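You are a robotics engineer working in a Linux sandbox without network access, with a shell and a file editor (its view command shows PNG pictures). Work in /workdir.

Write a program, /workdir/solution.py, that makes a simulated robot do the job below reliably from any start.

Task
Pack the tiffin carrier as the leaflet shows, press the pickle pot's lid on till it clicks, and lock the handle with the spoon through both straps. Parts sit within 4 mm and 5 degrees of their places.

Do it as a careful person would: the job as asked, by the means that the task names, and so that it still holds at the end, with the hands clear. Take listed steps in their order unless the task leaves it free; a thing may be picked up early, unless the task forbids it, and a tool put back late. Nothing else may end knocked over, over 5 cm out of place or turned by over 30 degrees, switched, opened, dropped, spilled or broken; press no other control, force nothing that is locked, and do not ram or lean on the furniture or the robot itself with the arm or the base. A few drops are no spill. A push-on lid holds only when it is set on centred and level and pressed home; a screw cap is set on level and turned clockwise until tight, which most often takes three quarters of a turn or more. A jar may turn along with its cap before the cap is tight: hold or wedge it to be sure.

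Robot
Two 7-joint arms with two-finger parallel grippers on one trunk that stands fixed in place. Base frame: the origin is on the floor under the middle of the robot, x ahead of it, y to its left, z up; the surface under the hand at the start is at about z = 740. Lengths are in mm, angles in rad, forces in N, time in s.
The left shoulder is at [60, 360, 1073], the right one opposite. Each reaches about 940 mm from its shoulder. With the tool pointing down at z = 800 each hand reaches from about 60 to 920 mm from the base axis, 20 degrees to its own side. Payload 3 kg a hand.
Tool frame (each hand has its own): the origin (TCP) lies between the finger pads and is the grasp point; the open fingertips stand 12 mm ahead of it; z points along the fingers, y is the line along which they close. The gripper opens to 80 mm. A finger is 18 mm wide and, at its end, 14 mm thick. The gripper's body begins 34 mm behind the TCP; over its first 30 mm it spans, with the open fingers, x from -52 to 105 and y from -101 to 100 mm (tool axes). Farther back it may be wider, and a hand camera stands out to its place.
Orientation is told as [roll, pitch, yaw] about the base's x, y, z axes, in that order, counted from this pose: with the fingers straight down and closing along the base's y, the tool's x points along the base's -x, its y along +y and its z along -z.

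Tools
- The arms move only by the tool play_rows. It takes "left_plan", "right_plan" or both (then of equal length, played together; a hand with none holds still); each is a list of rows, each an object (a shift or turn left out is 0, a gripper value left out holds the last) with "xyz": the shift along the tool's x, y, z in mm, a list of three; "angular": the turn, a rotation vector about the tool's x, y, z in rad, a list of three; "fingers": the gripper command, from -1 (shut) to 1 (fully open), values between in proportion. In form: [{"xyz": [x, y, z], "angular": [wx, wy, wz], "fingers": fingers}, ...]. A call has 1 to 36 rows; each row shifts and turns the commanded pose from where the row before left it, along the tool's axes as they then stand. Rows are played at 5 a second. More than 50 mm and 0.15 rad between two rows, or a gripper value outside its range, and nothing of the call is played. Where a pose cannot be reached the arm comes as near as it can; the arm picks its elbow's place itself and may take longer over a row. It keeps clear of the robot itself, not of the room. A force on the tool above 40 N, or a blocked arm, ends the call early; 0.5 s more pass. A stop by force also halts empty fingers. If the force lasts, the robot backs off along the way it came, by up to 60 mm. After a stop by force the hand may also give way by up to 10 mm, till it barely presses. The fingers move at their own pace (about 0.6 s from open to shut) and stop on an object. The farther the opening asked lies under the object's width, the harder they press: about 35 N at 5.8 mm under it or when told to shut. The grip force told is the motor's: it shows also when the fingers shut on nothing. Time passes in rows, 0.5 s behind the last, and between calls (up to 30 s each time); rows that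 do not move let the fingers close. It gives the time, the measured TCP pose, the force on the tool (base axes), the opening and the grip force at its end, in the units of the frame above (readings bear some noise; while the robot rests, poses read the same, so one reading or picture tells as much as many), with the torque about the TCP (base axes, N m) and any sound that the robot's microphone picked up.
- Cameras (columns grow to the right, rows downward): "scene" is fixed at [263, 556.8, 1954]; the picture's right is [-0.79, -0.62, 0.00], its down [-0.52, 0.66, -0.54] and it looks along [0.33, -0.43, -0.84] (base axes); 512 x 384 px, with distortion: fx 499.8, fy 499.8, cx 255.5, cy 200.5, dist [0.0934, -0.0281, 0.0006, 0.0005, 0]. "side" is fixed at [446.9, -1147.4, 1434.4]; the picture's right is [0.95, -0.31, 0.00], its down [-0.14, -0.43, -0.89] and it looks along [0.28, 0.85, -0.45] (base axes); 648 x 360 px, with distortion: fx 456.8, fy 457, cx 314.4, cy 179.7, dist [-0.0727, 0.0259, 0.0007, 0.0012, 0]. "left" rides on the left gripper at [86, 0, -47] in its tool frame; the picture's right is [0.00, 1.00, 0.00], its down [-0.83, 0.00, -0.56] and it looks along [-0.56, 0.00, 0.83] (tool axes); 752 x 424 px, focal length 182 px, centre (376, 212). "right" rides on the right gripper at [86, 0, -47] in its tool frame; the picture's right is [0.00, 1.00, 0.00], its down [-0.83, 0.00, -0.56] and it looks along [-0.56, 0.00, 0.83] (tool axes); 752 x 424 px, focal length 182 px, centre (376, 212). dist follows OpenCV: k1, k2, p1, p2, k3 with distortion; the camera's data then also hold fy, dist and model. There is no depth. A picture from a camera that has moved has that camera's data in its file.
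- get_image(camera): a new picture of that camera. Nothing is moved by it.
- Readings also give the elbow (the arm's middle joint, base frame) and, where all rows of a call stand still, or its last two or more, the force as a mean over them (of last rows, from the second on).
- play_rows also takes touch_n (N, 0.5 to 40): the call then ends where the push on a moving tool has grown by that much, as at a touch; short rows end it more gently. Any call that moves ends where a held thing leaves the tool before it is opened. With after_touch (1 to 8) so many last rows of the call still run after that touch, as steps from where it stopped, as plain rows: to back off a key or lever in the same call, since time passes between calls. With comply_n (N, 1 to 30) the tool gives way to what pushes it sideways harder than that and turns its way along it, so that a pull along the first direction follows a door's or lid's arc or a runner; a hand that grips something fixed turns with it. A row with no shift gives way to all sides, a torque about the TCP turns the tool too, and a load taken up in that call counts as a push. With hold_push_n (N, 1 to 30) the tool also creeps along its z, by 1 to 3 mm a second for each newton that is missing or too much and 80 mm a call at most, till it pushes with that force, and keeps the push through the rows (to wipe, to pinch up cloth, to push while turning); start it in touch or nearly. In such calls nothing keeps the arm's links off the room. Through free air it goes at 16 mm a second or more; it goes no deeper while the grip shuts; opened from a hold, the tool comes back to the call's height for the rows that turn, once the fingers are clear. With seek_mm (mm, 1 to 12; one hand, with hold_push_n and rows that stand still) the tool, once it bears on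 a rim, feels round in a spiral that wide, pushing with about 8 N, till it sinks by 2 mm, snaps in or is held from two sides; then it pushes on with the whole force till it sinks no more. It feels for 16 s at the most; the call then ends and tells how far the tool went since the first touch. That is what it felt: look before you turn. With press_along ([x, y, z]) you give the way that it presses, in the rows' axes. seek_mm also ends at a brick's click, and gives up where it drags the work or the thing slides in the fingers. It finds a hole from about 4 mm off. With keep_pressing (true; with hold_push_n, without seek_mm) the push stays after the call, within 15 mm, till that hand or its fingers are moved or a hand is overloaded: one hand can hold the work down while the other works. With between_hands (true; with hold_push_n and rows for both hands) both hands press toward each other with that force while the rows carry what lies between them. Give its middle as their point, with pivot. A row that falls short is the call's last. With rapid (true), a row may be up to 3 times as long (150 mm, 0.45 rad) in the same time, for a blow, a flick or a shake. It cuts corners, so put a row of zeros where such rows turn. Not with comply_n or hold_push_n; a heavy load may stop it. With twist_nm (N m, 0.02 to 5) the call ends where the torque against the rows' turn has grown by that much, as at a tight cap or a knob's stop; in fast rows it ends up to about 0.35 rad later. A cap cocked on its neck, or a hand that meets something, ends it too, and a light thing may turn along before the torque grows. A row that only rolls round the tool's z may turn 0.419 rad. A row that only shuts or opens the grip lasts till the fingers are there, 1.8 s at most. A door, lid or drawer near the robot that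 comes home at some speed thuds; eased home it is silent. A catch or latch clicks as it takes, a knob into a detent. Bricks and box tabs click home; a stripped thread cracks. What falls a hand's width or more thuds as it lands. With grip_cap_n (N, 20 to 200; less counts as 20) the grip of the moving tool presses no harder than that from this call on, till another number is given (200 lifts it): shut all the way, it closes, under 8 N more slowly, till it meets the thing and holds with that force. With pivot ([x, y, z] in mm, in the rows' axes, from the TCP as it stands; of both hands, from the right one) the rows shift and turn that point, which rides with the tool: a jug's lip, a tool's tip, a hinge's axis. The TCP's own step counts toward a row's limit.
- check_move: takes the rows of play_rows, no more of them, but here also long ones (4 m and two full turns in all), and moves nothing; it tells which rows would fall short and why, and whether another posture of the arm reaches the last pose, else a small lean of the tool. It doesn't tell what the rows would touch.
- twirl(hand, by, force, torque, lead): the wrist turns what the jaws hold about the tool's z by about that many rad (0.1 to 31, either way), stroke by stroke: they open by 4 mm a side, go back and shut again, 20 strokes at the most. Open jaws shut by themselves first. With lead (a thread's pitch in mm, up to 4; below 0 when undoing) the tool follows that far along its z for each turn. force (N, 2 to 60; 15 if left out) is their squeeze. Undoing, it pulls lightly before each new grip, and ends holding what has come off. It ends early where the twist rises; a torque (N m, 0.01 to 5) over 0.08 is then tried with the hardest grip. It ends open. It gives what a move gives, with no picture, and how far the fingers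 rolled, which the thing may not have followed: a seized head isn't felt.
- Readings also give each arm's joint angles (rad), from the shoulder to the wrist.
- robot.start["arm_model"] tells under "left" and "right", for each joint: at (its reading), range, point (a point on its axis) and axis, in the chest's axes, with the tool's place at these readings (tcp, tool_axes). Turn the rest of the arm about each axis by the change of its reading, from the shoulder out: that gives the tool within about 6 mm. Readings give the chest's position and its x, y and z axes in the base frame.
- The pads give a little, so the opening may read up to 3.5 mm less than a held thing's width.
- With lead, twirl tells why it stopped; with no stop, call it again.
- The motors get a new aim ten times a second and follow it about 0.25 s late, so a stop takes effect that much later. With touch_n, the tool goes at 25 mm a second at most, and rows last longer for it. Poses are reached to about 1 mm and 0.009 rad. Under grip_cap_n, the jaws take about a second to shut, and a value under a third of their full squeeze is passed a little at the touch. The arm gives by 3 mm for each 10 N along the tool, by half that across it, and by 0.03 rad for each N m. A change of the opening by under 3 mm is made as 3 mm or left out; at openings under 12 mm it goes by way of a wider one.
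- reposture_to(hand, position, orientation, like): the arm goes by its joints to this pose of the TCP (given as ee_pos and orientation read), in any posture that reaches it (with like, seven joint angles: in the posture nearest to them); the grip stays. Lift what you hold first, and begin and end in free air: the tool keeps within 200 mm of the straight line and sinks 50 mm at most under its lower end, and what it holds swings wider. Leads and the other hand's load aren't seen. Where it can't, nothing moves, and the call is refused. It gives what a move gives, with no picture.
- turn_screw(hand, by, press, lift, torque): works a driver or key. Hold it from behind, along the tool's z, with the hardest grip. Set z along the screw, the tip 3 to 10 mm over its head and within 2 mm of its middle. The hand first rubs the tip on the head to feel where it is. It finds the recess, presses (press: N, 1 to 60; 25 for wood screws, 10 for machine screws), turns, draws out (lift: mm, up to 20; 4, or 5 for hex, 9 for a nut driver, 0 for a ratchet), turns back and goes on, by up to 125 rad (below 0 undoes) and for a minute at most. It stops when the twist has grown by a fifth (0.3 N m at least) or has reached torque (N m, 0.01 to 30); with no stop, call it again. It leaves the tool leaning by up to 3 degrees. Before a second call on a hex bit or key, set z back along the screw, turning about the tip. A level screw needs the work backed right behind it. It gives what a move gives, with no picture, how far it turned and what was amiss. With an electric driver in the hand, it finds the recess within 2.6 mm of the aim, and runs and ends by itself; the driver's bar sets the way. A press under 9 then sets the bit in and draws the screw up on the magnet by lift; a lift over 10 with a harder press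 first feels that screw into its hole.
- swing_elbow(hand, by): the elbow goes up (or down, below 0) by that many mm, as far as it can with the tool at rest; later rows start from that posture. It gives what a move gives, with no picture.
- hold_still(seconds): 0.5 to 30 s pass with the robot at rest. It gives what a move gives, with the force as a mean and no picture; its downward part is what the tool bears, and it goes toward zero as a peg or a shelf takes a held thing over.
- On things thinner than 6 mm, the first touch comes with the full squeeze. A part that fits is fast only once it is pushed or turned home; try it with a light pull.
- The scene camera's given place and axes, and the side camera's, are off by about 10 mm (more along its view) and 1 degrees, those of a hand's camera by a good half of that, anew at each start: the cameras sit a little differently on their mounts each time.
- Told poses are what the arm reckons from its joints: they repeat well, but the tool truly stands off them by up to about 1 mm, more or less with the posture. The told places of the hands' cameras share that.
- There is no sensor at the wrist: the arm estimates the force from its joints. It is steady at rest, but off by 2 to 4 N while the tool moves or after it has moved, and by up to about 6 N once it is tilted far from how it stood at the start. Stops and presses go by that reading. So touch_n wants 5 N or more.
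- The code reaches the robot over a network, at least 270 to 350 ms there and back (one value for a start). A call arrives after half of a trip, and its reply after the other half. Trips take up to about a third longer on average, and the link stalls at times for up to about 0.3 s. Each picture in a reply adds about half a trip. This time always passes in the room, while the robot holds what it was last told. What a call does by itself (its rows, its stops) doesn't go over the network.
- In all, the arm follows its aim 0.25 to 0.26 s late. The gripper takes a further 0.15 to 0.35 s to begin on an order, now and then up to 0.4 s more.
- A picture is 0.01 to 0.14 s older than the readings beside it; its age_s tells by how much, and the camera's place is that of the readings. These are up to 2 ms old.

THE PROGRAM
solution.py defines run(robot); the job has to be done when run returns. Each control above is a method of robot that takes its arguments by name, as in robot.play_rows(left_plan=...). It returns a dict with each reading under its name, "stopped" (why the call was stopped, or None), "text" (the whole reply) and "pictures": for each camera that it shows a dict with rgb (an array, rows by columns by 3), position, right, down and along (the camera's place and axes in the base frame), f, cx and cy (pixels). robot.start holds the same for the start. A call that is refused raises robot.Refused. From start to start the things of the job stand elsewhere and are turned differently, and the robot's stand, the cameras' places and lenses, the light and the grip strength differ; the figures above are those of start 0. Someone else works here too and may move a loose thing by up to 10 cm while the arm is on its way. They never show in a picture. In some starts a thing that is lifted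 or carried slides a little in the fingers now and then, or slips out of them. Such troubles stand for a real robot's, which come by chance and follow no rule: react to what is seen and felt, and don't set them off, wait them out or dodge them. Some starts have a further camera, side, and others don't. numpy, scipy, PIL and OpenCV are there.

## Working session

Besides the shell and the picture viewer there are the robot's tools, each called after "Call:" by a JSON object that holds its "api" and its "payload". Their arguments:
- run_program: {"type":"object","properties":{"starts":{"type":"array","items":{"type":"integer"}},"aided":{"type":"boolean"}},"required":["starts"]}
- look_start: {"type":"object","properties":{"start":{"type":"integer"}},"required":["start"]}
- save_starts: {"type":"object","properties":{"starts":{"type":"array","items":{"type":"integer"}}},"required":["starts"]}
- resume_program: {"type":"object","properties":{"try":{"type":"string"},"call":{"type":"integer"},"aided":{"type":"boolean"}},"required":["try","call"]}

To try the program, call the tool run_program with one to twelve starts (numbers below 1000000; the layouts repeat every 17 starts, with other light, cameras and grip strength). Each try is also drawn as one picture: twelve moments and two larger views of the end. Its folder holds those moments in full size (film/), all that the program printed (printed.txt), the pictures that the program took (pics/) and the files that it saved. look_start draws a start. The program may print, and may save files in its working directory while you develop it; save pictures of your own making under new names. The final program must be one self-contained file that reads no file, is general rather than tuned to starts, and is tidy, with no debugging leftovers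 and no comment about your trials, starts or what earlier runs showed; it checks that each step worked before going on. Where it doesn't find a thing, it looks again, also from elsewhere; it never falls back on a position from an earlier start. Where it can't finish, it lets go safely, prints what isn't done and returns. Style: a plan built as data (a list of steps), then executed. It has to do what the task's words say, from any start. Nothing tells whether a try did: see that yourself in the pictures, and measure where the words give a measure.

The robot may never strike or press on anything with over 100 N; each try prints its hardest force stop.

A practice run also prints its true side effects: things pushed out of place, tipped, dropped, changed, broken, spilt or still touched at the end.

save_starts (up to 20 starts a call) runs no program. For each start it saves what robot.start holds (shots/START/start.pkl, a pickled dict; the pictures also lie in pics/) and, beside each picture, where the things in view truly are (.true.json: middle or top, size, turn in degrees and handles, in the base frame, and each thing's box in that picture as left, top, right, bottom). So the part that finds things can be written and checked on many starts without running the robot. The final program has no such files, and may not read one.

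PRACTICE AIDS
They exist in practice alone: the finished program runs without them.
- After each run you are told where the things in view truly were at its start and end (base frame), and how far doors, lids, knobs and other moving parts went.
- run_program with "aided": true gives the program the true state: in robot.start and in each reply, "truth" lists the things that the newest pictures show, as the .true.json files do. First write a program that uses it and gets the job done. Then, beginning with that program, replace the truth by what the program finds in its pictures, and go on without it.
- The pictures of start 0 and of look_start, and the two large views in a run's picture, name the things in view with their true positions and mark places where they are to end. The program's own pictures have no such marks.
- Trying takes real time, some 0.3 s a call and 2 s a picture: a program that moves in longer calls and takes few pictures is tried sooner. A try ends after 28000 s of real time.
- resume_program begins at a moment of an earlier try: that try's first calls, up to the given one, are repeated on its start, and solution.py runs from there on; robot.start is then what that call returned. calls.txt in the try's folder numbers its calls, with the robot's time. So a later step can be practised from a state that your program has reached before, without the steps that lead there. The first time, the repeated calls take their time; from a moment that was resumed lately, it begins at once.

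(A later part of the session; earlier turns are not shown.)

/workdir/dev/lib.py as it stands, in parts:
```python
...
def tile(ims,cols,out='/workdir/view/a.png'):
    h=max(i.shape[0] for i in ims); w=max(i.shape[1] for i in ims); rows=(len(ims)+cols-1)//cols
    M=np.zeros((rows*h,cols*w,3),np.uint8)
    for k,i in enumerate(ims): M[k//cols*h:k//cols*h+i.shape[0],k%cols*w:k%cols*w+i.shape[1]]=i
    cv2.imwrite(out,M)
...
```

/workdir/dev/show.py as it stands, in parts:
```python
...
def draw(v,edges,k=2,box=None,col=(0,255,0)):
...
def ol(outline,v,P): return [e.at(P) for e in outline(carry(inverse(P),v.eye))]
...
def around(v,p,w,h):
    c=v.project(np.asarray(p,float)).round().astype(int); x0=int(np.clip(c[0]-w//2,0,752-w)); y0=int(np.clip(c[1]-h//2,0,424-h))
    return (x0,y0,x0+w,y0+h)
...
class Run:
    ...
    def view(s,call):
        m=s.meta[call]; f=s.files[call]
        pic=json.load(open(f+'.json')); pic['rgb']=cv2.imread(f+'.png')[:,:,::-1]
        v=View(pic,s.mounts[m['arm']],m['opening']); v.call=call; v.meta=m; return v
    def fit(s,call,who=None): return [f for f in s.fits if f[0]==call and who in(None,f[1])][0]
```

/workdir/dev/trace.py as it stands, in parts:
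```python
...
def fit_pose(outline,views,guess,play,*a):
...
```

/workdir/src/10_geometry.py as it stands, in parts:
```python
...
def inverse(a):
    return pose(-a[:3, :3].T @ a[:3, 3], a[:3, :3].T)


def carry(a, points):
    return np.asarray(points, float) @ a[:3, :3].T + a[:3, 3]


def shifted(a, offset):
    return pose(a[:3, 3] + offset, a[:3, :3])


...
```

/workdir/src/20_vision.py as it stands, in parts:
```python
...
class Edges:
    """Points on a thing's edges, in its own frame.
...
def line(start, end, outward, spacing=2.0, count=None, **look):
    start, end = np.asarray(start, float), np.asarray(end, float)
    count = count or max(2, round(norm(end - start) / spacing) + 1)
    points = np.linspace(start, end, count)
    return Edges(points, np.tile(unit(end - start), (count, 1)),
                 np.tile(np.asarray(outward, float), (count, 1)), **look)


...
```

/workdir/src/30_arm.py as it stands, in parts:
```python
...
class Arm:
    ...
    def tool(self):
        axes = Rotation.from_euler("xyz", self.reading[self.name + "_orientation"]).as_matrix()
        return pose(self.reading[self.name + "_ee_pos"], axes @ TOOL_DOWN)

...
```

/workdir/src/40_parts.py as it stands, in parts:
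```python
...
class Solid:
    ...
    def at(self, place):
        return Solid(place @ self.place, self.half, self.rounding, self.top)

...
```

```bash
cd /workdir && cat dev/trace.py dev/show.py dev/summ.py dev/ed.py dev/build.py dev/plan_test.py dev/lay.py; cat src/25_calibration.py | head -30; ls runs; ls shots | head -50
```

```text
# ---- development tracing (never part of the final file)
import pickle, sys, time, base64
np.set_printoptions(precision=2,suppress=True,linewidth=200)
LOG=open('log.txt','w'); CALLS=[0]; TRUE={}; NOW=[0]; PK=[None]; META={}; STATE=None; UPTO=99
NAMES={'tiffin frame':FRAME,'chicken rice tin':RICE,'curry tin':CURRY,'salad tin':SALAD,'pickle pot':POT,'pickle pot lid':POT_LID,'tiffin lid':LID,'tiffin handle':HANDLE,'tiffin spoon':SPOON,'leaflet':LEAFLET}
BYNAME={p.name:p for p in NAMES.values()}
def log(*a): print(f'[{CALLS[0]} {NOW[0]:.0f}s]',*a,file=LOG,flush=True)
def sp(P): return f"{P[:3,3].round(1)} y{np.degrees(yaw_of(P)):.1f} t{np.degrees(tilt_of(P)):.1f}"
def sd(A,B):
    d=inverse(A)@B; return f"{d[:3,3].round(1)} {np.degrees(rotation_vector(d)).round(1)}"
def tr(part):
    t=TRUE.get([n for n,p in NAMES.items() if p is part][0])
    return f"TRUE {[int(x) for x in t['centre']]} z{t['foot_top_z'][0]:.0f} y{t['yaw']:.0f} t{t['tilt']}" if t else ''
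def take_truth(r):
    t=r.get('truth')
    if isinstance(t,dict): t=t.get('things',[])
    for k in t or []:
        o=TRUE.get(k['name']); pk=PK[0]
        if o and (norm(np.subtract(o['centre'],k['centre']))>2.5 or abs(o['tilt']-k['tilt'])>1) and not (pk and pk.load and pk.load.part is NAMES.get(k['name'])):
            log('   MOVED',k['name'],o['centre'],k['centre'],'yaw',o['yaw'],k['yaw'],'tilt',k['tilt'])
        TRUE[k['name']]=k
def spy(robot):
    def note(r):
        CALLS[0]+=1; NOW[0]=r.get('time_s',NOW[0]); take_truth(r)
        if r.get('heard'): log('   HEARD',r['heard'])
        if r.get('stopped'): log('   STOP',r['stopped'][:90],r['left_wrist_force'],r['right_wrist_force'])
        return r
    class R:
        start=robot.start; Refused=robot.Refused
        def get_image(s,**k): return note(robot.get_image(**k))
        def play_rows(s,**k): return note(robot.play_rows(**k))
    take_truth(robot.start); return R()
_look=Arm.look
def look(self):
    v=_look(self); v.call=CALLS[0]; pk=PK[0]
    META[v.call]=dict(arm=self.name,mount=self.mount,opening=v.opening,load=(pk.load.part.name,pk.load.grip,pk.load.arm.name) if pk.load else None,
                      places={p.name:P for p,P in pk.layout.places.items()},packed=[p.name for p in pk.layout.packed],truth=dict(TRUE))
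    return v
Arm.look=look
_play=Arm.play
def play(self,poses,*a,**k):
    want=poses[-1]; s=_play(self,poses,*a,**k)
    if s=='fell short': log('   SHORT',self.name,'want',sp(want),'is',sp(self.tool),'spare',self.spare_reach(want),self.wrist_turn(want),self.reading[self.name+'_joint angles'],[l[:300] for l in self.reading['text'].split('\n') if not l.startswith(('time','left','right','chest'))])
    return s
Arm.play=play
_fit=fit_pose; FITS=[]
def fit_pose(outline,views,guess,play,*a):
    f=_fit(outline,views,guess,play,*a); fr=sys._getframe(1); who=fr.f_code.co_name
    if who not in('fit','detect'):
        part=fr.f_locals.get('base') or fr.f_locals.get('part')
        if who=='confirms': 
            if f.share<.7: log('     confirms',f'{f.share:.2f}/{f.count}')
        else: log('  ',who,getattr(outline,'__name__','').replace('_outline',''),'d',sd(guess,f.place),f'{f.share:.2f}/{f.count}',sp(f.place),tr(part) if isinstance(part,Part) else '')
        FITS.append((CALLS[0],who,[v.call for v in views],guess,f.place,play))
    return f
_held=held_pose
def held_pose(part,view,before):
    f=_held(part,view,before); pk=PK[0]
    log('   held',sd(before,f.place),f'{f.share:.2f}/{f.count} disp{displacement(part,f.place,before):.1f} o{view.opening} at',sp(view.tool@before),tr(part)); return f
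_detect=detect
def detect(part,outline,chart,height,*a):
    f=_detect(part,outline,chart,height,*a); log(' detect',part.name,f and f'{sp(f.place)} {f.share:.2f}/{f.count}',tr(part)); return f
_take=Packer.take
def take(self,m):
    log('TAKE',m.part.name,m.arm.name,'lean',-np.degrees(np.arcsin(m.grip[2,0])).round(),f'cost {m.cost:.1f} to',sp(m.target)); return _take(self,m)
Packer.take=take
def _tinit(self,*a): Exception.__init__(self,*a); log('TROUBLE',*a)
Trouble.__init__=_tinit
def checkpoint(pk,n):
    L=pk.layout
    st=dict(call=CALLS[0],step=n,arms=[{k:v for k,v in a.__dict__.items() if k not in('robot','reading')} for a in pk.arms],TRUE=TRUE,
            L=dict(table=L.table,places={p.name:P for p,P in L.places.items()},packed=[p.name for p in L.packed],fixtures=[f.__dict__ for f in L.fixtures],worktop=L.worktop))
    pickle.dump(st,open(f'state_{n}.st','wb'))
def run(robot):
    robot=spy(robot); first=0
    if STATE:
        st=pickle.loads(base64.b64decode(STATE)); pk=Packer.__new__(Packer); pk.arms=[]; pk.load=None; pk.astray=[]
        for d in st['arms']:
            a=Arm.__new__(Arm); a.__dict__.update(d); a.robot=robot; a.reading=robot.start; pk.arms.append(a)
        d=st['L']; pk.layout=Layout(d['table'],{BYNAME[n]:P for n,P in d['places'].items()},tuple(BYNAME[n] for n in d['packed']),[Solid(**f) for f in d['fixtures']],d['worktop'])
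        CALLS[0]=st['call']; TRUE.update(st['TRUE']); first=st['step']
    else: pk=Packer(robot)
    PK[0]=pk
    try:
        for n,step in list(enumerate(PLAN))[first:UPTO]:
            log('=====',n,step.words); t=time.process_time()
            if not pk.carry_out(step):
                pk.give_up(); print('Not done:',step.words); log('GAVE UP'); return
            for a in pk.arms[:1]: a.play([a.aim])
            checkpoint(pk,n+1)
        log('DONE'); print('done')
    finally:
        pickle.dump(dict(META=META,FITS=FITS,mounts={a.name:a.mount for a in pk.arms}),open('meta.pk','wb'))
exec(open('/workdir/dev/lib.py').read())
def draw(v,edges,k=2,box=None,col=(0,255,0)):
    x0,y0,x1,y1=box or (0,0,752,424)
    im=cv2.resize(v.rgb[y0:y1,x0:x1,::-1],None,fx=k,fy=k,interpolation=cv2.INTER_CUBIC)
    for e in edges:
        uv=v.project(e.points); uv=uv[np.isfinite(uv).all(1)]
        for q in uv:
            q=((q-(x0,y0)+.5)*k-.5).round().astype(int)
            if 0<=q[0]<im.shape[1]-1 and 0<=q[1]<im.shape[0]-1: im[q[1]:q[1]+1+(k>3),q[0]:q[0]+1+(k>3)]=col
    return np.ascontiguousarray(im[::-1,::-1])
def ol(outline,v,P): return [e.at(P) for e in outline(carry(inverse(P),v.eye))]
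def G(run,n): return load(glob.glob(f'/workdir/runs/{run}*/{n:02d}_*.pkl')[0])
import re
def views_of(run):
    """(number, tag, part name, view) for a run of x2"""
    txt=open(f'/workdir/runs/{run}/log.txt').read()
    marks=[(int(m.group(2)),m.group(1)) for m in re.finditer(r'===== (.*?) (?:left|right) lean .*\[(\d+)\]',txt)]
    out=[]
    for f in glob.glob(f'/workdir/runs/{run}/[0-9]*_*.pkl'):
        n,tag=f.split('/')[-1][:-4].split('_'); n=int(n)
        out.append((n,tag,[p for k,p in marks if k<n][-1],f))
    return sorted(out)
def frame_truth(run):
    txt=open(f'/workdir/runs/{run}/log.txt').read()
    m=re.search(r'base .*TRUE c\[(.*?), (.*?), 837.0\] z.*yaw(.*?) tilt',txt)
    return upright((float(m.group(1)),float(m.group(2)),740),rad(float(m.group(3))))
def around(v,p,w,h):
    c=v.project(np.asarray(p,float)).round().astype(int); x0=int(np.clip(c[0]-w//2,0,752-w)); y0=int(np.clip(c[1]-h//2,0,424-h))
    return (x0,y0,x0+w,y0+h)
BYNAME={p.name:p for p in [FRAME,LEAFLET]+CONTENTS}
class Run:
    def __init__(s,name):
        s.dir=glob.glob(f'/workdir/runs/{name}*')[0]; d=pickle.load(open(s.dir+'/meta.pk','rb')); s.meta=d['META']; s.fits=d['FITS']; s.mounts=d['mounts']
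        fs=sorted((f[:-5] for f in glob.glob(s.dir+'/pics/*.json') if '000_' not in f and 'true' not in f),key=lambda f:int(f.split('/')[-1].split('_')[0])); s.files=dict(zip(sorted(s.meta)[::-1],fs[::-1]))
    def view(s,call):
        m=s.meta[call]; f=s.files[call]
        pic=json.load(open(f+'.json')); pic['rgb']=cv2.imread(f+'.png')[:,:,::-1]
        v=View(pic,s.mounts[m['arm']],m['opening']); v.call=call; v.meta=m; return v
    def fit(s,call,who=None): return [f for f in s.fits if f[0]==call and who in(None,f[1])][0]
import sys,re,glob
for d in sys.argv[1:]:
    try: L=open(d+'/log.txt').read().split('\n')
    except: continue
    lo={}
    for l in L:
        m=re.match(r'\[\d+ \d+s\] +(take|held|gauge|locate|watch|thread|lock|press|detect) .*? (\d\.\d\d)/(\d+)',l)
        if m: lo[m.group(1)]=min(lo.get(m.group(1),1),float(m.group(2)))
    print('##',d.split('/')[1],L[-2][:40],' '.join(f'{k}{v:.2f}' for k,v in lo.items()))
    for l in L:
        if any(k in l for k in('TROUBLE','SHORT','thud','limit','left the tool','GAVE')) or ('MOVED' in l and '-m' in sys.argv): print('  ',l[:190])
def ed(f,*pairs):
    f=f if f.startswith(('dev/','/')) else __import__('glob').glob(f'/workdir/src/{f}*')[0]; s=open(f).read()
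    for a,b in zip(pairs[::2],pairs[1::2]):
        if isinstance(a,tuple):
            i=s.index(a[0]); j=s.index(a[1],i+1) if a[1] else len(s); s=s[:i]+b+s[j:]
        else:
            assert s.count(a)==1,(s.count(a),a); s=s.replace(a,b)
    open(f,'w').write(s)
import glob,sys,base64,pickle
# build.py [extra files...]  -> solution.py
s=''.join(open(f).read() for f in sorted(glob.glob('/workdir/src/*.py')))
for f in sys.argv[1:]:
    if f.endswith('.st'):
        b=open(f,'rb').read(); s+='\nSTATE=%r\n'%base64.b64encode(b); print('resume at call',pickle.loads(b)['call'])
    elif '=' in f: s+='\n'+f+'\n'
    else: s+='\n'+open(f).read()
compile(s,'solution.py','exec')
open('/workdir/solution.py','w').write(s.rstrip('\n')+'\n')
exec(open('/workdir/dev/lib.py').read())
NAMES={'tiffin frame':FRAME,'chicken rice tin':RICE,'curry tin':CURRY,'salad tin':SALAD,'pickle pot':POT,'pickle pot lid':POT_LID,'tiffin lid':LID,'tiffin handle':HANDLE,'tiffin spoon':SPOON}
LEAF={1:(971,36,-10),2:(982,116,-9),3:(977,287,-11),4:(981,63,-7),5:(958,-69,7),6:(963,-2,7),7:(918,-119,-12),8:(1031,-7,-3)}
class Fake:
    def __init__(s,n): s.start=pickle.load(open(f'/workdir/shots/{n}/start.pkl','rb'))
def truth(n):
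    T={}
    for f in glob.glob(f'/workdir/shots/{n}/pics/*.true.json'):
        for t in json.load(open(f))['things']: T[t['name']]=t
    return T
def layout_of(T,n=None):
    places={p:upright((*T[k]['centre'][:2],740+20.5*(p is SPOON)),rad(T[k]['yaw'])) for k,p in NAMES.items()}
    r=T['spoon rest']; L=Layout(740.,places,(),[SPOON_REST.at(upright((*r['centre'][:2],740),rad(r['yaw'])))])
    L.worktop=cv2.convexHull(np.vstack([s.underside() for s in L.solids()])[:,:2].astype(np.float32))[:,0]
    if n in LEAF: L.places[LEAFLET]=upright((*LEAF[n][:2],740),rad(LEAF[n][2]))
    return L
if __name__=='__main__':
  for n in map(int,sys.argv[1:]):
    rb=Fake(n); arms=[Arm(rb,'left'),Arm(rb,'right')]; L=layout_of(truth(n),n); t=time.time()
    m=L.frame_move(arms); t=time.time()-t
    f=L.places[FRAME]; s=f'{n} {t:.0f}s {f[0,3]:.0f},{f[1,3]:.0f}'
    lean=lambda g:-round(np.degrees(np.arcsin(g[2,0])))
    if m: L=L.moved(FRAME,m.target); f=m.target; s+=f' -> {f[0,3]:.0f},{f[1,3]:.0f},{np.degrees(yaw_of(f))%180:.0f} {m.arm.name[0]}{lean(m.grip)} {m.cost:.0f}'
    for p in CONTENTS:
        if p is SPOON: s+=f' | lock {L.locking_cost(arms):.0f}'
        for k in range(2):
            tr=L.next_transfer(arms,p)
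            if not tr: s+=f' | {p.name} NONE'; break
            d=L.in_frame(p,tr.target)
            s+=f' | {p.name.split()[0][:4] if p is not POT_LID else "plid"} {tr.arm.name[0]}{lean(tr.grip)} {tr.cost:.0f}'+('' if d else ' RELAY')
            if d: break
            L=L.moved(p,tr.target)
        L=L.packing(p)
    print(s,flush=True)
import json,glob,pickle
for s in range(17):
    T={}
    for c in ['scene','left','right','side']:
        try: j=json.load(open(f'shots/{s}/pics/000_{c}.true.json'))
        except: continue
        for t in j['things']: T[t['name']]=t
    d=pickle.load(open(f'shots/{s}/start.pkl','rb')); P=d['pictures']
    print('---',s,d['left_ee_pos'],d['right_ee_pos'],d['chest position'],d['chest axes'][0],[ (c,round(P[c]['f'],1)) for c in P], P['scene']['position'])
    print('   ',' | '.join(f"{n.replace('tiffin ','').replace('pickle ','').replace(' tin','')} {t['centre'][0]:.0f},{t['centre'][1]:.0f},{t['foot_top_z'][0]:.0f} y{t['yaw']:.0f}" for n,t in T.items()))
    sz={n:tuple(t['size']) for n,t in T.items()}
    if s==0: s0=sz
    elif sz!=s0: print('   sizes',{n:v for n,v in sz.items() if s0.get(n)!=v})
# ---------------------------------------------------------------- hand cameras

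def finger_edges(opening):
    """Edges of the fingers' bright side faces, in the tool's frame."""
    white = dict(contrast=1, layer="grey", spacing=1.0)
    result = []
    for side in (-1, 1):
        def at(x, y, z):
            return x, side * (opening / 2 + y), z
        result += [line(at(9, 9.42, -3), at(9, 9.42, 8.5), -side * Y, **white),
                   line(at(9, 14.51, -3), at(9, 14.51, 8.5), side * Y, **white),
                   line(at(9, 10.8, 10.43), at(9, 13, 10.43), Z, weight=2, **white),
                   line(at(10.5, 15.64, -7), at(10.5, 24.27, -20), side * Y, **white),
                   line(at(10.5, 25.5, -23), at(10.5, 25.5, -28), side * Y, **white),
                   line(at(10.5, 15, -30.14), at(10.5, 25, -30.14), -Z, **white)]
    return result


def features(view):
    grey = cv2.createCLAHE(2.0, (6, 4)).apply(cv2.cvtColor(view.rgb, cv2.COLOR_RGB2GRAY))
    free = 255 - 255 * cv2.dilate(view.cover(), np.ones((45, 45), np.uint8))
    sift = cv2.SIFT_create(2500, contrastThreshold=0.02, enable_precise_upscale=True)
    marks, looks = sift.detectAndCompute(grey, free)
    if looks is None:
        return np.zeros((0, 2)), np.zeros(0), np.zeros((0, 128), np.float32)
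    return (np.array([mark.pt for mark in marks]), np.array([mark.size for mark in marks]),
            np.sqrt(looks / looks.sum(1, keepdims=True)))


def matched_rays(views):
002_start0
003_start0
004_start7
005_start7
006_start0
006_start3
006_start6
006_start7
007_start7
008_start7
009_start0
010_start0
011_start0
012_start0
013_start0
014_start1
014_start2
014_start3
014_start4
014_start5
014_start6
014_start7
014_start8
015_start0
016_start0
016_start1
016_start2
0
1
10
11
12
13
14
15
16
2
3
4
5
6
7
8
9
```

```bash
cd /workdir && cat dev/lib.py; grep -n "=====" runs/016_start0/log.txt; awk '/===== 9/,/===== 10/' runs/016_start0/log.txt | cut -c1-220 | head -70
```

```text
import glob,pickle,sys,time,json
for _f in sorted(glob.glob('/workdir/src/*.py')):
    exec(compile(open(_f).read(),_f,'exec'))
np.set_printoptions(precision=3,suppress=True,linewidth=200)
def mount_of(x): return nudged(NOMINAL_MOUNT,np.r_[x[:3],np.array(x[3:6])/100])
def rect(v,T,xr,yr,k,gamma=0.7,grid=10):
    A,B=np.meshgrid(np.arange(*xr,1/k),np.arange(yr[1],yr[0],-1/k))
    uv=v.project(carry(T,np.stack([A,B,0*A],-1)))
    im=sample(v.rgb,uv)[:,:,::-1]
    im=np.ascontiguousarray((255*(im/255.)**gamma).astype(np.uint8))
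    if grid:
        for x in np.arange(np.ceil(xr[0]/grid)*grid,xr[1],grid):
            c=int(round((x-xr[0])*k)); im[::6,c]=(0,255,0) if x else (0,0,255); cv2.putText(im,'%g'%x,(c+1,10),0,0.33,(0,255,255),1)
        for y in np.arange(np.ceil(yr[0]/grid)*grid,yr[1],grid):
            c=min(int(round((yr[1]-y)*k)),im.shape[0]-1); im[c,::6]=(0,255,0) if y else (0,0,255); cv2.putText(im,'%g'%y,(0,c-1),0,0.33,(0,255,255),1)
    return im
def tile(ims,cols,out='/workdir/view/a.png'):
    h=max(i.shape[0] for i in ims); w=max(i.shape[1] for i in ims); rows=(len(ims)+cols-1)//cols
    M=np.zeros((rows*h,cols*w,3),np.uint8)
    for k,i in enumerate(ims): M[k//cols*h:k//cols*h+i.shape[0],k%cols*w:k%cols*w+i.shape[1]]=i
    cv2.imwrite(out,M)
def load(f):
    v=View.__new__(View); v.__dict__={'load':[],**pickle.load(open(f,'rb'))}; return v
1:[0 0s] ===== 0 find the parts
12:[27 74s] ===== 1 stand the frame where both hands reach it
21:[50 117s] ===== 2 set the rice tin in the frame
41:[88 176s] ===== 3 set the curry tin on the rice tin
61:[125 227s] ===== 4 set the salad tin on the curry tin
80:[161 279s] ===== 5 set the pickle pot in the salad tin
99:[196 328s] ===== 6 lay the pot's lid on the pot
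117:[229 372s] ===== 7 press the pot's lid on till it clicks
122:[244 392s] ===== 8 lay the tiffin lid on the salad tin
139:[277 445s] ===== 9 slip the handle over both straps
257:[451 704s] ===== 10 lock the handle with the spoon
[277 445s] ===== 9 slip the handle over both straps
[277 445s] TAKE handle right lean 12.0 cost 6.4 to [734.7  40.9 910. ] y68.3 t0.0
[280 451s]    take handle d [-0.7 -1.   2.9] [0.  0.  0.3] 0.85/178 [ 831.1 -376.5  742.9] y73.8 t0.0 TRUE [830, -376, 765] z740 y74 t0
[282 454s]    take handle d [-0.   0.   2.7] [ 0.   0.  -0.1] 0.85/333 [ 831.  -376.5  742.7] y73.7 t0.0 TRUE [830, -376, 765] z740 y74 t0
[284 457s]    take handle d [-0.   0.1  2.3] [0. 0. 0.] 0.80/454 [ 830.9 -376.5  742.3] y73.7 t0.0 TRUE [830, -376, 765] z740 y74 t0
[284 457s]      confirms 0.67/122
[288 462s]    held [-0.5 -0.3  1.8] [-0.  -0.1 -0.1] 0.70/83 disp2.0 o15.0 at [ 830.2 -375.8  754.6] y73.7 t0.2 TRUE [829, -376, 779] z754 y74 t0
[290 468s]    held [-2.   1.  -4.7] [0.2 6.2 0.3] 0.58/114 disp12.6 o15.0 at [792.9  11.7 945.9] y68.6 t0.1 TRUE [792, 12, 969] z943 y69 t0
[290 468s]    gauge outline d [0.7 1.4 2.4] [0.  0.  1.7] 0.66/155 [735.7  39.7 742.4] y-110.0 t0.0 TRUE [735, 40, 837] z740 y-110 t0
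[292 471s]    held [0.3 1.  0. ] [ 1.3 -0.3  0.6] 0.59/115 disp1.9 o15.0 at [735.6  39.6 946. ] y69.6 t0.2 TRUE [735, 39, 974] z941 y70 t6
[292 471s]    gauge outline d [-0.2 -0.4  2.1] [0.  0.  0.1] 0.65/238 [735.5  40.1 742.1] y-109.9 t0.0 TRUE [735, 40, 837] z740 y-110 t0
[294 472s]    held [0.3 1.1 0.1] [ 1.2 -0.4  0.7] 0.60/117 disp2.2 o15.0 at [735.5  40.9 940.7] y70.1 t0.3 TRUE [735, 40, 968] z936 y70 t6
[294 472s]    gauge outline d [-0.1 -0.1  2.1] [0.  0.  0.1] 0.64/323 [735.3  40.2 742.1] y-109.8 t0.0 TRUE [735, 40, 837] z740 y-110 t0
[296 475s]    held [-0.1  0.8  1.3] [ 1.7 -1.   0.5] 0.62/119 disp3.3 o15.0 at [735.5  40.3 929.6] y70.1 t0.1 TRUE [735, 40, 957] z926 y70 t5
[298 477s]    held [-0.1  0.8  1.3] [ 1.8 -1.   0.8] 0.64/124 disp3.6 o15.0 at [735.2  39.9 918.5] y70.1 t0.1 TRUE [734, 39, 946] z915 y70 t5
[301 481s]    held [-6.1  0.1 -0.2] [ 0.4 -0.1  0.3] 0.62/115 disp6.3 o15.0 at [801.5  15.4 948.8] y70.5 t0.2 TRUE [801, 15, 975] z944 y70 t5
[301 481s]    gauge outline d [0.3 0.6 2.3] [ 0.  0. -0.] 0.67/165 [735.8  39.7 742.3] y-109.9 t0.0 TRUE [735, 40, 837] z740 y-110 t0
[303 484s]    held [-0.1  0.   0.2] [-0.7  0.  -0.4] 0.61/112 disp1.1 o15.0 at [735.4  39.7 946.9] y70.2 t0.1 TRUE [737, 45, 973] z943 y69 t4
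[303 484s]    gauge outline d [-0.2 -0.3  2.1] [ 0.   0.  -0.1] 0.65/239 [735.6  40.  742.1] y-110.0 t0.0 TRUE [735, 40, 837] z740 y-110 t0
[305 485s]    held [-0.1  0.1  0.4] [-1.  -0.2 -0.6] 0.60/111 disp1.6 o15.0 at [735.4  40.  941. ] y69.7 t0.1 TRUE [737, 45, 968] z937 y69 t4
[305 485s]    gauge outline d [-0.1 -0.2  2. ] [ 0.  0. -0.] 0.67/322 [735.5  40.2 742. ] y-110.0 t0.0 TRUE [735, 40, 837] z740 y-110 t0
[306 488s]    STOP stopped in row 4 (right hand): the force on the tool changed by as much as was asked; the  [-1.0, 1.3, 2.3] [1.0, -0.5, 0.8]
[309 491s]    held [-8.8  0.8 -4.6] [ 0.2 14.2 -0.2] 0.34/72 disp24.6 o14.8 at [670.7  65.9 944.5] y69.7 t0.1 TRUE [671, 70, 971] z946 y68 t1
[309 491s]    gauge outline d [ 0.6 -0.3  2.1] [ 0.   0.  -0.4] 0.62/151 [734.9  39.8 742.1] y-110.4 t0.0 TRUE [735, 40, 837] z740 y-110 t0
[311 493s]    held [ 0.  -0.2  0.2] [-0.5 -0.3  0.2] 0.40/92 disp0.8 o14.8 at [735.   39.9 946.7] y69.7 t0.0 TRUE [736, 44, 980] z938 y69 t14
[311 493s]    gauge outline d [-0.3  0.3  1.5] [0.  0.  0.6] 0.55/147 [735.3  39.9 741.5] y-109.8 t0.0 TRUE [735, 40, 837] z740 y-110 t0
[313 495s]    held [ 0.4 -0.1  0.4] [ 0.1 -0.7 -0.5] 0.42/98 disp1.5 o14.8 at [735.2  40.  940.6] y70.2 t0.0 TRUE [737, 45, 974] z932 y69 t14
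[313 495s]    gauge outline d [-0.   0.   1.5] [0. 0. 0.] 0.53/165 [735.3  40.  741.5] y-109.8 t0.1 TRUE [735, 40, 837] z740 y-110 t0
[315 497s]    held [ 0.5 -0.4  0.4] [-0.4 -0.7 -0.7] 0.39/89 disp1.9 o14.8 at [735.4  40.1 929. ] y70.2 t0.1 TRUE [737, 45, 963] z921 y69 t14
[317 500s]    held [0.5 0.4 0.2] [ 0.5 -0.6 -0.3] 0.40/93 disp1.2 o14.8 at [735.5  40.1 919.3] y70.2 t0.1 TRUE [737, 45, 953] z911 y69 t14
[318 504s]    STOP stopped in row 13 (right hand): the force on the tool changed by as much as was asked; the [-1.3, 1.3, 1.4] [0.5, -1.8, -0.5]
[324 510s]    locate handle d [ 0.7 -0.   5.2] [  0.9 -16.2  -0.4] 0.53/136 [735.5  40.6 915.2] y69.7 t16.3 TRUE [737, 46, 943] z896 y69 t19
[324 510s] TROUBLE the handle is not seated
[326 512s] TAKE handle left lean -0.0 cost 1.0 to [735.3  40.  910. ] y-109.8 t0.1
[330 522s]    take handle d [ 0.  -1.4 -1.2] [ 0.5  0.4 -0.6] 0.67/140 [734.4  41.4 914.1] y-110.9 t16.6 TRUE [737, 46, 943] z896 y69 t19
[330 522s]      confirms 0.67/139
[332 524s]    take handle d [-0.3  0.3 -2.1] [0.3 2.1 0.2] 0.69/288 [735.   42.1 913.3] y-110.7 t18.7 TRUE [737, 46, 943] z896 y69 t19
[332 524s]      confirms 0.69/143
[334 528s]    take handle d [ 0.   0.  -1.2] [0.  0.9 0.1] 0.67/398 [735.1  42.5 914.1] y-110.6 t19.6 TRUE [737, 46, 943] z896 y69 t19
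[334 528s]      confirms 0.61/109
[338 532s]    held [ 0.   0.7 -0.2] [0.4 0.3 0.8] 0.67/74 disp1.9 o15.0 at [734.8  42.2 928.8] y-110.7 t18.5 TRUE [737, 46, 957] z909 y69 t19
[340 536s]    held [-7.7 -0.9 -0.1] [-0.8 -0.  -0.8] 0.89/98 disp8.2 o15.0 at [670.5  64.3 947.3] y-110.0 t0.4 TRUE [675, 76, 973] z946 y69 t1
[340 536s]    gauge outline d [-1.3 -1.7 -0.6] [0.  0.  0.1] 0.84/186 [734.1  41.8 739.4] y-109.7 t0.1 TRUE [735, 40, 837] z740 y-110 t0
[342 538s]    held [ 0.  -0.  -0.1] [ 0.  -0.2 -0.1] 0.74/82 disp0.4 o15.0 at [733.8  42.  947. ] y-109.8 t0.3 TRUE [736, 47, 972] z947 y70 t0
[342 538s]    gauge outline d [-0.2 -0.2 -0.3] [0.  0.  0.2] 0.77/229 [734.   42.1 739.7] y-109.4 t0.2 TRUE [735, 40, 837] z740 y-110 t0
[344 540s]    held [0. 0. 0.] [ 0.  -0.  -0.1] 0.72/80 disp0.1 o15.0 at [734.   41.9 940.9] y-109.3 t0.3 TRUE [736, 47, 966] z940 y71 t0
[344 540s]    gauge outline d [-0.   0.  -0.3] [ 0.  0. -0.] 0.73/272 [734.   42.1 739.7] y-109.5 t0.4 TRUE [735, 40, 837] z740 y-110 t0
[345 543s]    STOP stopped in row 4 (left hand): the force on the tool changed by as much as was asked; the c [0.4, -0.1, 0.6] [1.1, -1.1, -0.7]
[348 545s]    held [ 0.5 -0.2 -0.1] [-0.2 -0.3 -0.1] 0.76/84 disp0.8 o15.0 at [777.7  30.6 946. ] y-109.8 t0.4 TRUE [780, 35, 971] z946 y70 t1
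[348 545s]    gauge outline d [ 0.7 -0.2 -0.7] [ 0.   0.  -1.2] 0.69/143 [733.6  41.5 739.3] y-110.7 t0.6 TRUE [735, 40, 837] z740 y-110 t0
[350 548s]    held [-0.   0.   0.1] [ 0.  -0.2  0. ] 0.73/81 disp0.4 o15.0 at [733.3  41.6 946.9] y-110.8 t0.2 TRUE [736, 47, 972] z947 y69 t0
[350 548s]    gauge outline d [-0.5  0.3 -0.4] [ 0.   0.  -0.9] 0.64/183 [734.   41.9 739.6] y-111.5 t1.1 TRUE [735, 40, 837] z740 y-110 t0
[352 549s]    held [0.  0.1 0.1] [ 0.1 -0.4  0. ] 0.73/81 disp0.7 o15.0 at [733.3  42.1 940.9] y-111.3 t0.3 TRUE [736, 47, 966] z940 y69 t0
[352 549s]    gauge outline d [-0.2 -0.  -0.2] [0.  0.  0.1] 0.66/231 [734.1  42.1 739.8] y-111.5 t1.9 TRUE [735, 40, 837] z740 y-110 t0
[353 552s]    STOP stopped in row 4 (left hand): the force on the tool changed by as much as was asked; the c [0.9, 0.7, 0.2] [2.2, -1.0, -1.0]
[356 555s]    held [ 0.2 -0.1  0. ] [-0.2 -0.2  0. ] 0.75/83 disp0.3 o15.0 at [776.8  27.8 946.1] y-111.7 t0.2 TRUE [779, 33, 971] z946 y68 t0
[356 555s]    gauge outline d [ 0.8 -0.4 -0.4] [0.  0.  0.7] 0.71/147 [733.4  41.5 739.6] y-110.8 t3.3 TRUE [735, 40, 837] z740 y-110 t0
[358 557s]    held [-0.1 -0.  -0. ] [ 0.  -0.2 -0. ] 0.68/75 disp0.3 o15.0 at [733.6  41.2 945.6] y-110.8 t0.2 TRUE [736, 47, 971] z946 y69 t0
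[358 557s]    gauge outline d [-0.9  0.5  1. ] [ 0.   0.  -0.1] 0.65/177 [734.2  42.2 741. ] y-110.9 t5.8 TRUE [735, 40, 837] z740 y-110 t0
[360 559s]    held [-0.1  0.1  0.1] [ 0.1 -0.2  0. ] 0.65/72 disp0.4 o15.0 at [733.7  43.  937.6] y-110.8 t0.2 TRUE [736, 48, 963] z938 y69 t0
[360 559s]    gauge outline d [-0.3 -0.   3.1] [ 0.   0.  -0.2] 0.63/220 [734.3  42.5 743.1] y-111.1 t10.0 TRUE [735, 40, 837] z740 y-110 t0
[361 561s]    STOP stopped in row 4 (left hand): the force on the tool changed by as much as was asked; the c [1.1, 1.9, 1.7] [1.1, -0.9, -0.3]
[362 562s] TROUBLE the handle does not go in
[365 568s]    held [ 0.  -0.2 -0.1] [-0.2  0.3  0.1] 0.86/94 disp0.5 o15.0 at [744.6 213.7 754.6] y179.8 t0.5 TRUE [751, 213, 780] z754 y0 t1
[367 573s]    STOP stopped in row 10 (left hand): the force on the tool changed by as much as was asked; the  [-0.9, -0.1, 2.2] [0.6, -0.3, -1.2]
[373 579s]    locate handle d [ 0.2 -0.2 -0.6] [-0.1  0.  -0.2] 0.82/341 [743.9 211.2 739.4] y179.8 t0.1 TRUE [751, 210, 765] z740 y0 t0
[375 583s] TAKE handle left lean -0.0 cost 6.1 to [734.3  42.5 902.4] y-111.1 t17.2
[378 590s]    take handle d [ 1.7 -0.5 -0.1] [ 0.   0.  -0.1] 0.84/176 [745.6 210.7 739.9] y-0.3 t0.0 TRUE [751, 210, 765] z740 y0 t0
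[380 592s]    take handle d [-0.3  0.  -0.2] [0. 0. 0.] 0.84/353 [745.4 210.7 739.8] y-0.3 t0.0 TRUE [751, 210, 765] z740 y0 t0
[382 595s]    take handle d [-0.2 -0.  -0.2] [ 0.  0. -0.] 0.82/488 [745.2 210.7 739.8] y-0.3 t0.0 TRUE [751, 210, 765] z740 y0 t0
```

```bash
cd /workdir && awk '/===== 9/,/===== 10/' runs/016_start2/log.txt | cut -c1-220 | head -40; echo; awk '/===== 9/,/GAVE/' runs/016_start1/log.txt | cut -c1-220 | head -40
```

```text
[376 597s] ===== 9 slip the handle over both straps
[376 597s] TAKE handle right lean -0.0 cost 0.7 to [ 791.7 -150.8  910. ] y67.9 t0.0
[379 601s]    take handle d [0.4 0.5 0.6] [0.  0.  0.1] 1.00/208 [ 618.4 -311.   740.6] y11.6 t0.0 TRUE [619, -311, 765] z740 y11 t0
[381 603s]    take handle d [-0.1 -0.2  0.4] [0. 0. 0.] 0.96/402 [ 618.3 -311.2  740.4] y11.6 t0.0 TRUE [619, -311, 765] z740 y11 t0
[383 606s]    take handle d [-0.   0.1  0.5] [ 0.  0. -0.] 0.94/558 [ 618.3 -311.2  740.5] y11.6 t0.0 TRUE [619, -311, 765] z740 y11 t0
[387 611s]    held [ 0.  -0.1  0.8] [-0.2  0.  -0.2] 0.93/102 disp1.0 o15.4 at [ 617.9 -311.2  753.5] y12.0 t0.1 TRUE [619, -311, 779] z754 y12 t0
[389 616s]    held [0.  0.1 0.1] [ 0.1 -0.2  0.1] 0.88/97 disp0.5 o15.4 at [ 726.6 -125.7  947.6] y67.7 t0.3 TRUE [728, -126, 972] z947 y68 t0
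[389 616s]    gauge outline d [-0.1 -0.3  0.1] [ 0.   0.  -0.4] 0.70/167 [ 792.  -151.   740.1] y67.5 t0.0 TRUE [794, -152, 837] z740 y68 t0
[391 618s]    held [-0.1 -0.  -0.4] [-0.1  0.3  0.2] 0.59/64 disp0.8 o15.4 at [ 793.  -150.4  946.8] y67.8 t0.4 TRUE [794, -151, 971] z946 y68 t1
[391 618s]    gauge outline d [-0.   0.1  0.3] [0.  0.  0.6] 0.72/268 [ 791.8 -151.   740.3] y68.1 t0.0 TRUE [794, -152, 837] z740 y68 t0
[393 620s]    held [-0.1 -0.  -0.2] [-0.1  0.3  0.1] 0.64/69 disp0.6 o15.4 at [ 791.3 -151.3  941.2] y67.8 t0.2 TRUE [793, -152, 966] z940 y68 t0
[393 620s]    gauge outline d [-0.1  0.1  0.5] [0.  0.  0.2] 0.74/372 [ 791.8 -151.   740.5] y68.3 t0.0 TRUE [794, -152, 837] z740 y68 t0
[395 622s]    held [-0.1  0.  -0.1] [-0.   0.3  0.1] 0.65/72 disp0.6 o15.4 at [ 792.1 -151.   928.1] y68.3 t0.2 TRUE [793, -151, 952] z927 y68 t0
[397 624s]    held [-0.   0.  -0.2] [-0.   0.4  0.1] 0.66/71 disp0.8 o15.4 at [ 791.5 -150.9  919.4] y68.5 t0.2 TRUE [793, -151, 944] z918 y68 t0
[398 628s]    STOP stopped in row 14 (right hand): the force on the tool changed by as much as was asked; the [1.4, -0.3, -0.4] [1.4, 2.1, -1.3]
[404 634s]    locate handle d [0.9 0.2 0.5] [-0.2 -0.1  0.3] 0.77/194 [ 792.  -150.2  910.5] y68.6 t0.2 TRUE [793, -151, 935] z910 y68 t0
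[405 635s] ===== 10 lock the handle with the spoon

[311 504s] ===== 9 slip the handle over both straps
[311 504s] TAKE handle right lean -0.0 cost 5.7 to [735.   33.4 910. ] y70.5 t0.0
[315 514s]    take handle d [0.1 0.1 0.8] [0.  0.  0.1] 0.96/201 [ 720.3 -373.   740.8] y-79.7 t0.0 TRUE [720, -372, 765] z740 y-80 t0
[317 516s]    take handle d [0.2 0.  1.1] [ 0.   0.  -0.1] 0.96/402 [ 720.3 -373.1  741.1] y-79.8 t0.0 TRUE [720, -372, 765] z740 y-80 t0
[319 519s]    take handle d [-0.1 -0.1  0.8] [ 0.  0. -0.] 0.95/569 [ 720.2 -373.   740.8] y-79.8 t0.0 TRUE [720, -372, 765] z740 y-80 t0
[323 524s]    held [-0.6 -0.4  1.1] [-0.4  0.1  0.1] 0.92/102 disp1.5 o15.1 at [ 720.6 -373.6  753.9] y-80.1 t0.1 TRUE [720, -372, 779] z754 y-80 t1
[324 531s]    HEARD thud
[324 531s]    STOP stopped in row 26 (right hand): the held thing left the tool; the commanded pose is now th [0.3, 0.5, -0.7] [-0.4, -0.3, 1.5]
[324 531s] TROUBLE a move ended early (stopped in row 26 (right hand): the held thing left the tool; the commanded pose is now the measured one)
[335 547s]  detect handle [ 799.9 -113.4  741.2] y28.5 t0.0 0.97/581 TRUE [799, -113, 765] z740 y28 t0
[335 547s] TROUBLE no arm can bring the handle to its place
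[337 551s] TROUBLE no arm can bring the handle to its place
[339 553s] TROUBLE no arm can bring the handle to its place
[341 555s] TROUBLE no arm can bring the handle to its place
[343 558s] TROUBLE no arm can bring the handle to its place
[345 560s] TROUBLE no arm can bring the handle to its place
[348 566s] GAVE UP
```

```bash
cd /workdir && cat > /tmp/a.py <<'E'
exec(open('/workdir/dev/show.py').read())
R=Run('016_start0'); ims=[]
for c in (288,290,338,340):
    v=R.view(c); g=v.meta['load'][1]; P=v.tool@inverse(g)
    ims.append(draw(v,ol(handle_outline,v,P),2,(176,100,576,400)))
tile(ims,2)
E
python3 /tmp/a.py
```

```text
(no output)
```

View /workdir/view/a.png

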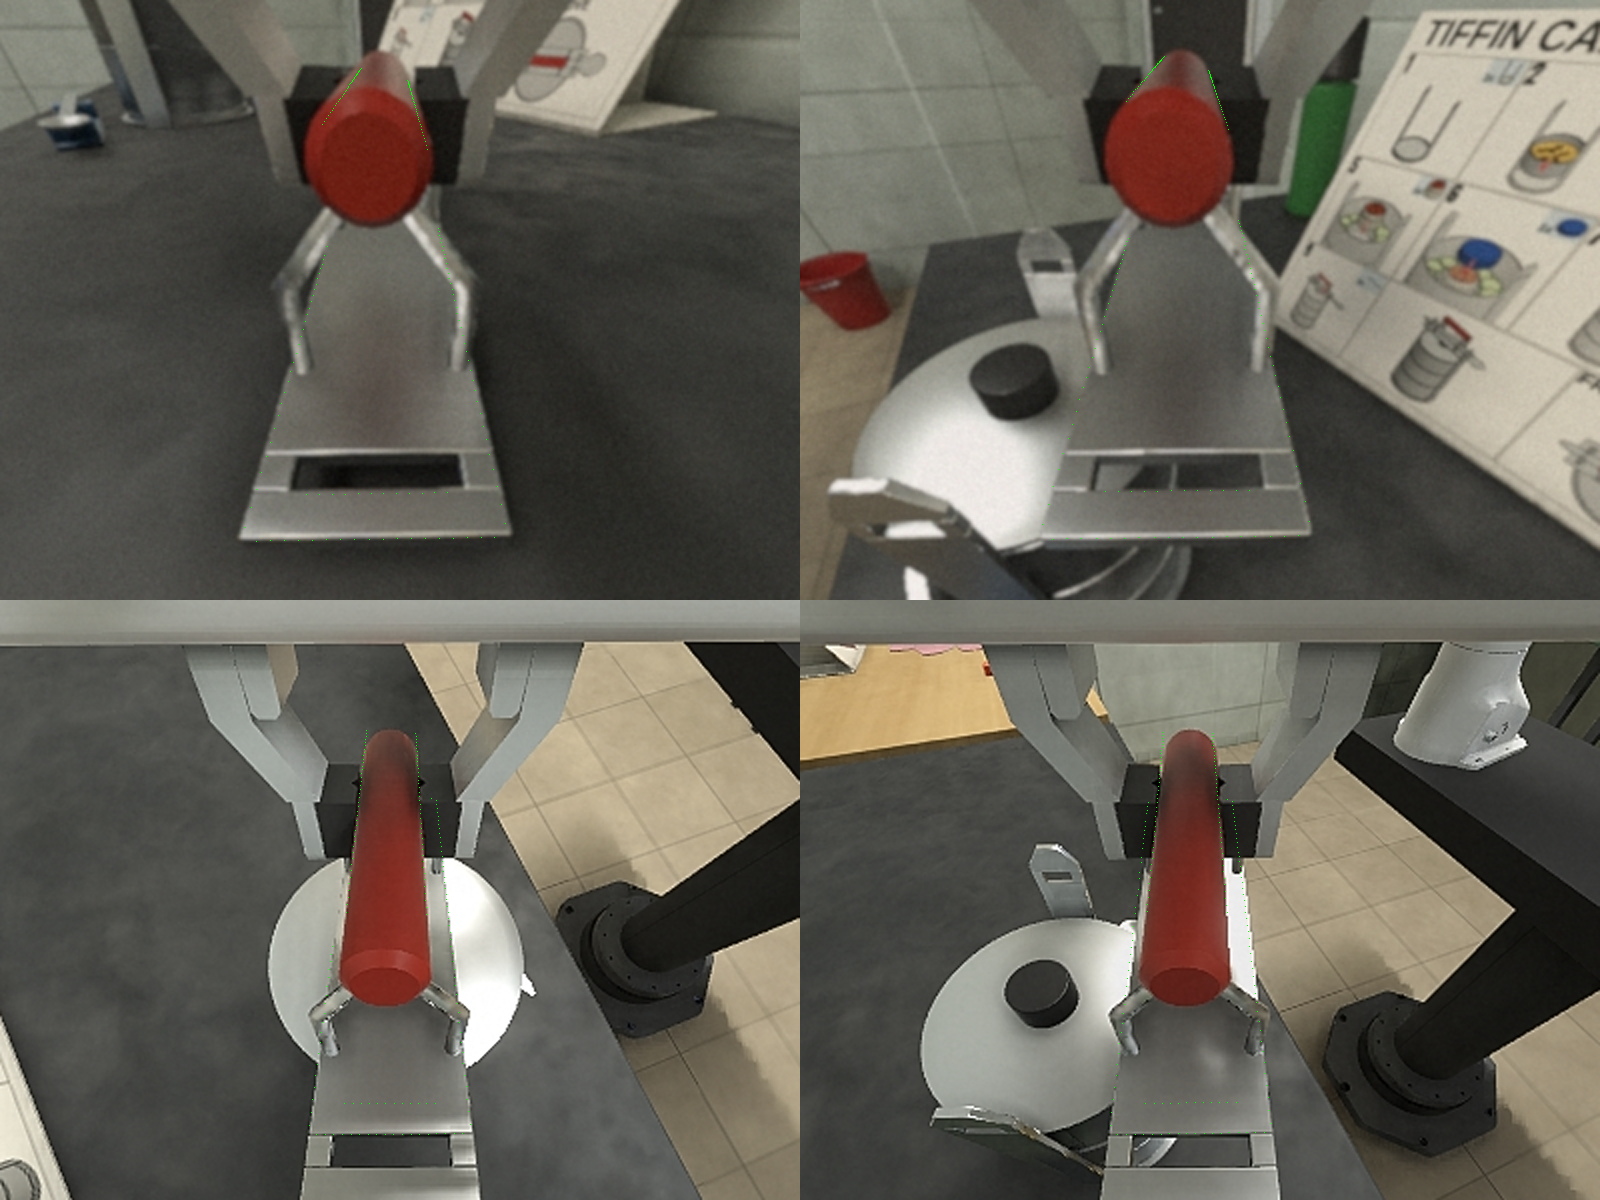

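```bash
cd /workdir && cat > /tmp/a.py <<'E'
exec(open('/workdir/dev/show.py').read())
R=Run('016_start0'); ims=[]
f=R.fit(382,'take'); P=f[4]; print(P)
def ring(x,r,n=60):
    a=np.linspace(0,2*np.pi,n,endpoint=False); o=np.column_stack([0*a,np.cos(a),np.sin(a)])
    return Edges(r*o+(x,0,42),np.cross(X,o),o)
for c in (378,380,382):
    v=R.view(c)
    e=ol(handle_outline,v,P)+[ring(s*x,r).at(P) for s in(-1,1) for x,r in((42,8),(44,6))]
    e+=[line((s*40,t*16,3),(s*40,t*16,20),Y,1).at(P) for s in(-1,1) for t in(-1,1)]
    ims.append(draw(v,e,4,around(v,carry(P,(20*np.sign(carry(inverse(P),v.eye)[0]),0,25)),130,220)))
tile(ims,3)
E
python3 /tmp/a.py
```

```text
[[  1.      0.005   0.    745.187]
 [ -0.005   1.      0.    210.653]
 [  0.      0.      1.    739.776]
 [  0.      0.      0.      1.   ]]
```

View /workdir/view/a.png

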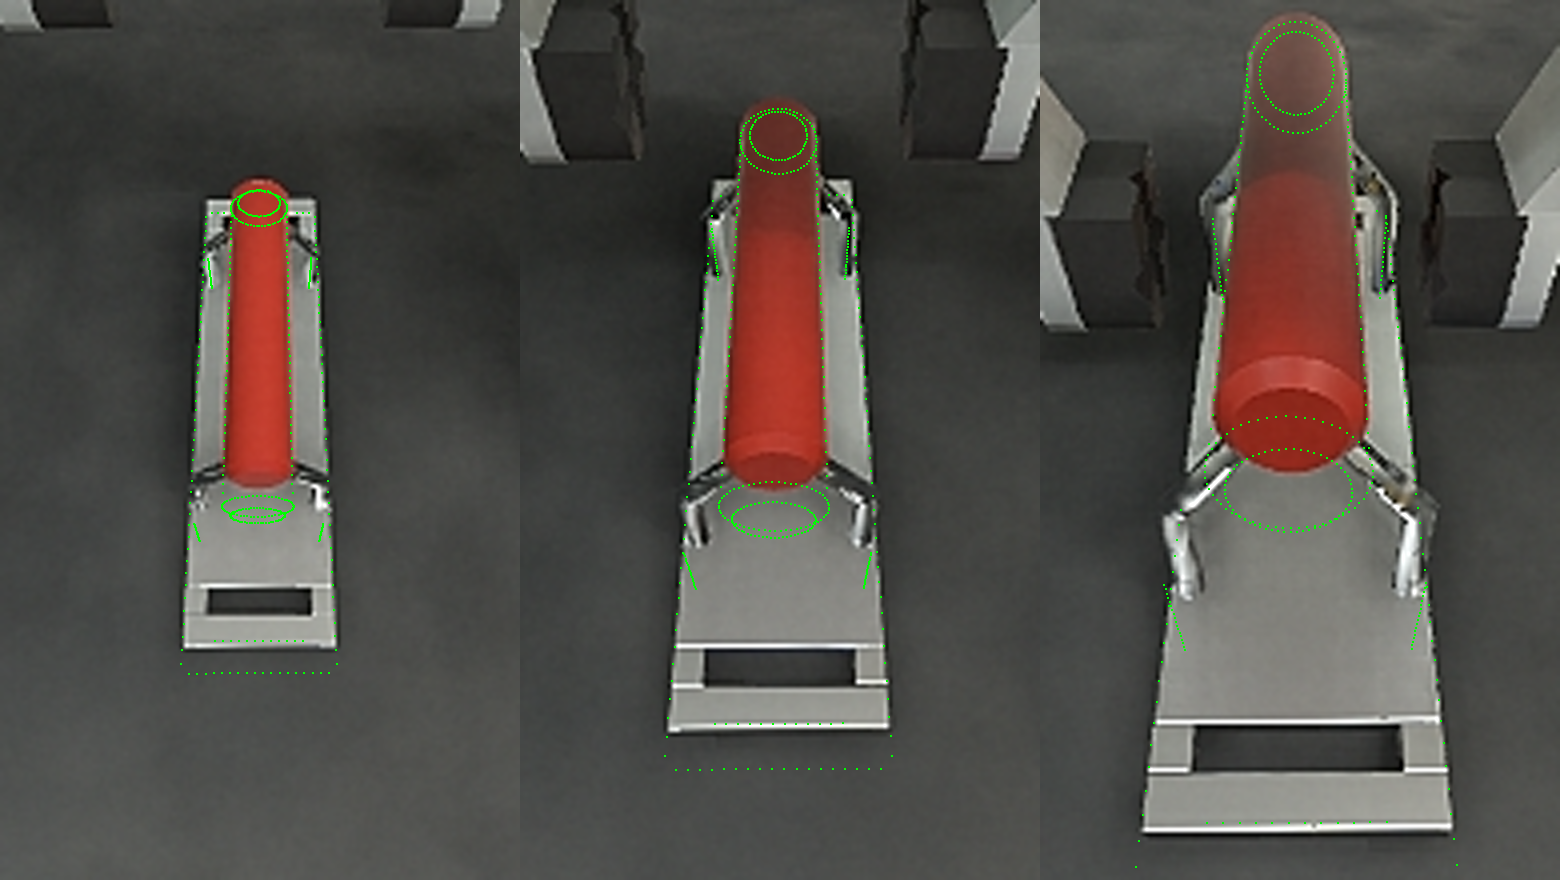

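```bash
cd /workdir && cat > /tmp/a.py <<'E'
exec(open('/workdir/dev/show.py').read())
R=Run('016_start0'); ims=[]
f=R.fit(382,'take'); vs=[R.view(c) for c in (378,380,382)]
F=fit_pose(handle_outline,vs,shifted(f[4],6*X),(2,2,2,0,0,.02)); P=F.place; print(F)
def ring(x,r,n=60):
    a=np.linspace(0,2*np.pi,n,endpoint=False); o=np.column_stack([0*a,np.cos(a),np.sin(a)])
    return Edges(r*o+(x,0,42),np.cross(X,o),o)
for v in vs:
    e=ol(handle_outline,v,P)+[ring(s*x,r).at(P) for s in(-1,1) for x,r in((40,7.9),(42,6.3))]
    e+=[line((s*38,t*15,3),(s*38,t*15,20),Y,1).at(P) for s in(-1,1) for t in(-1,1)]
    ims.append(draw(v,e,4,around(v,carry(P,(20*np.sign(carry(inverse(P),v.eye)[0]),0,25)),130,220)))
tile(ims,3)
E
python3 /tmp/a.py
```

```text
Fit(place=array([[  1.   ,   0.005,   0.   , 751.246],
       [ -0.005,   1.   ,   0.   , 210.627],
       [  0.   ,   0.   ,   1.   , 739.908],
       [  0.   ,   0.   ,   0.   ,   1.   ]]), share=0.9530201342281879, count=568)
```

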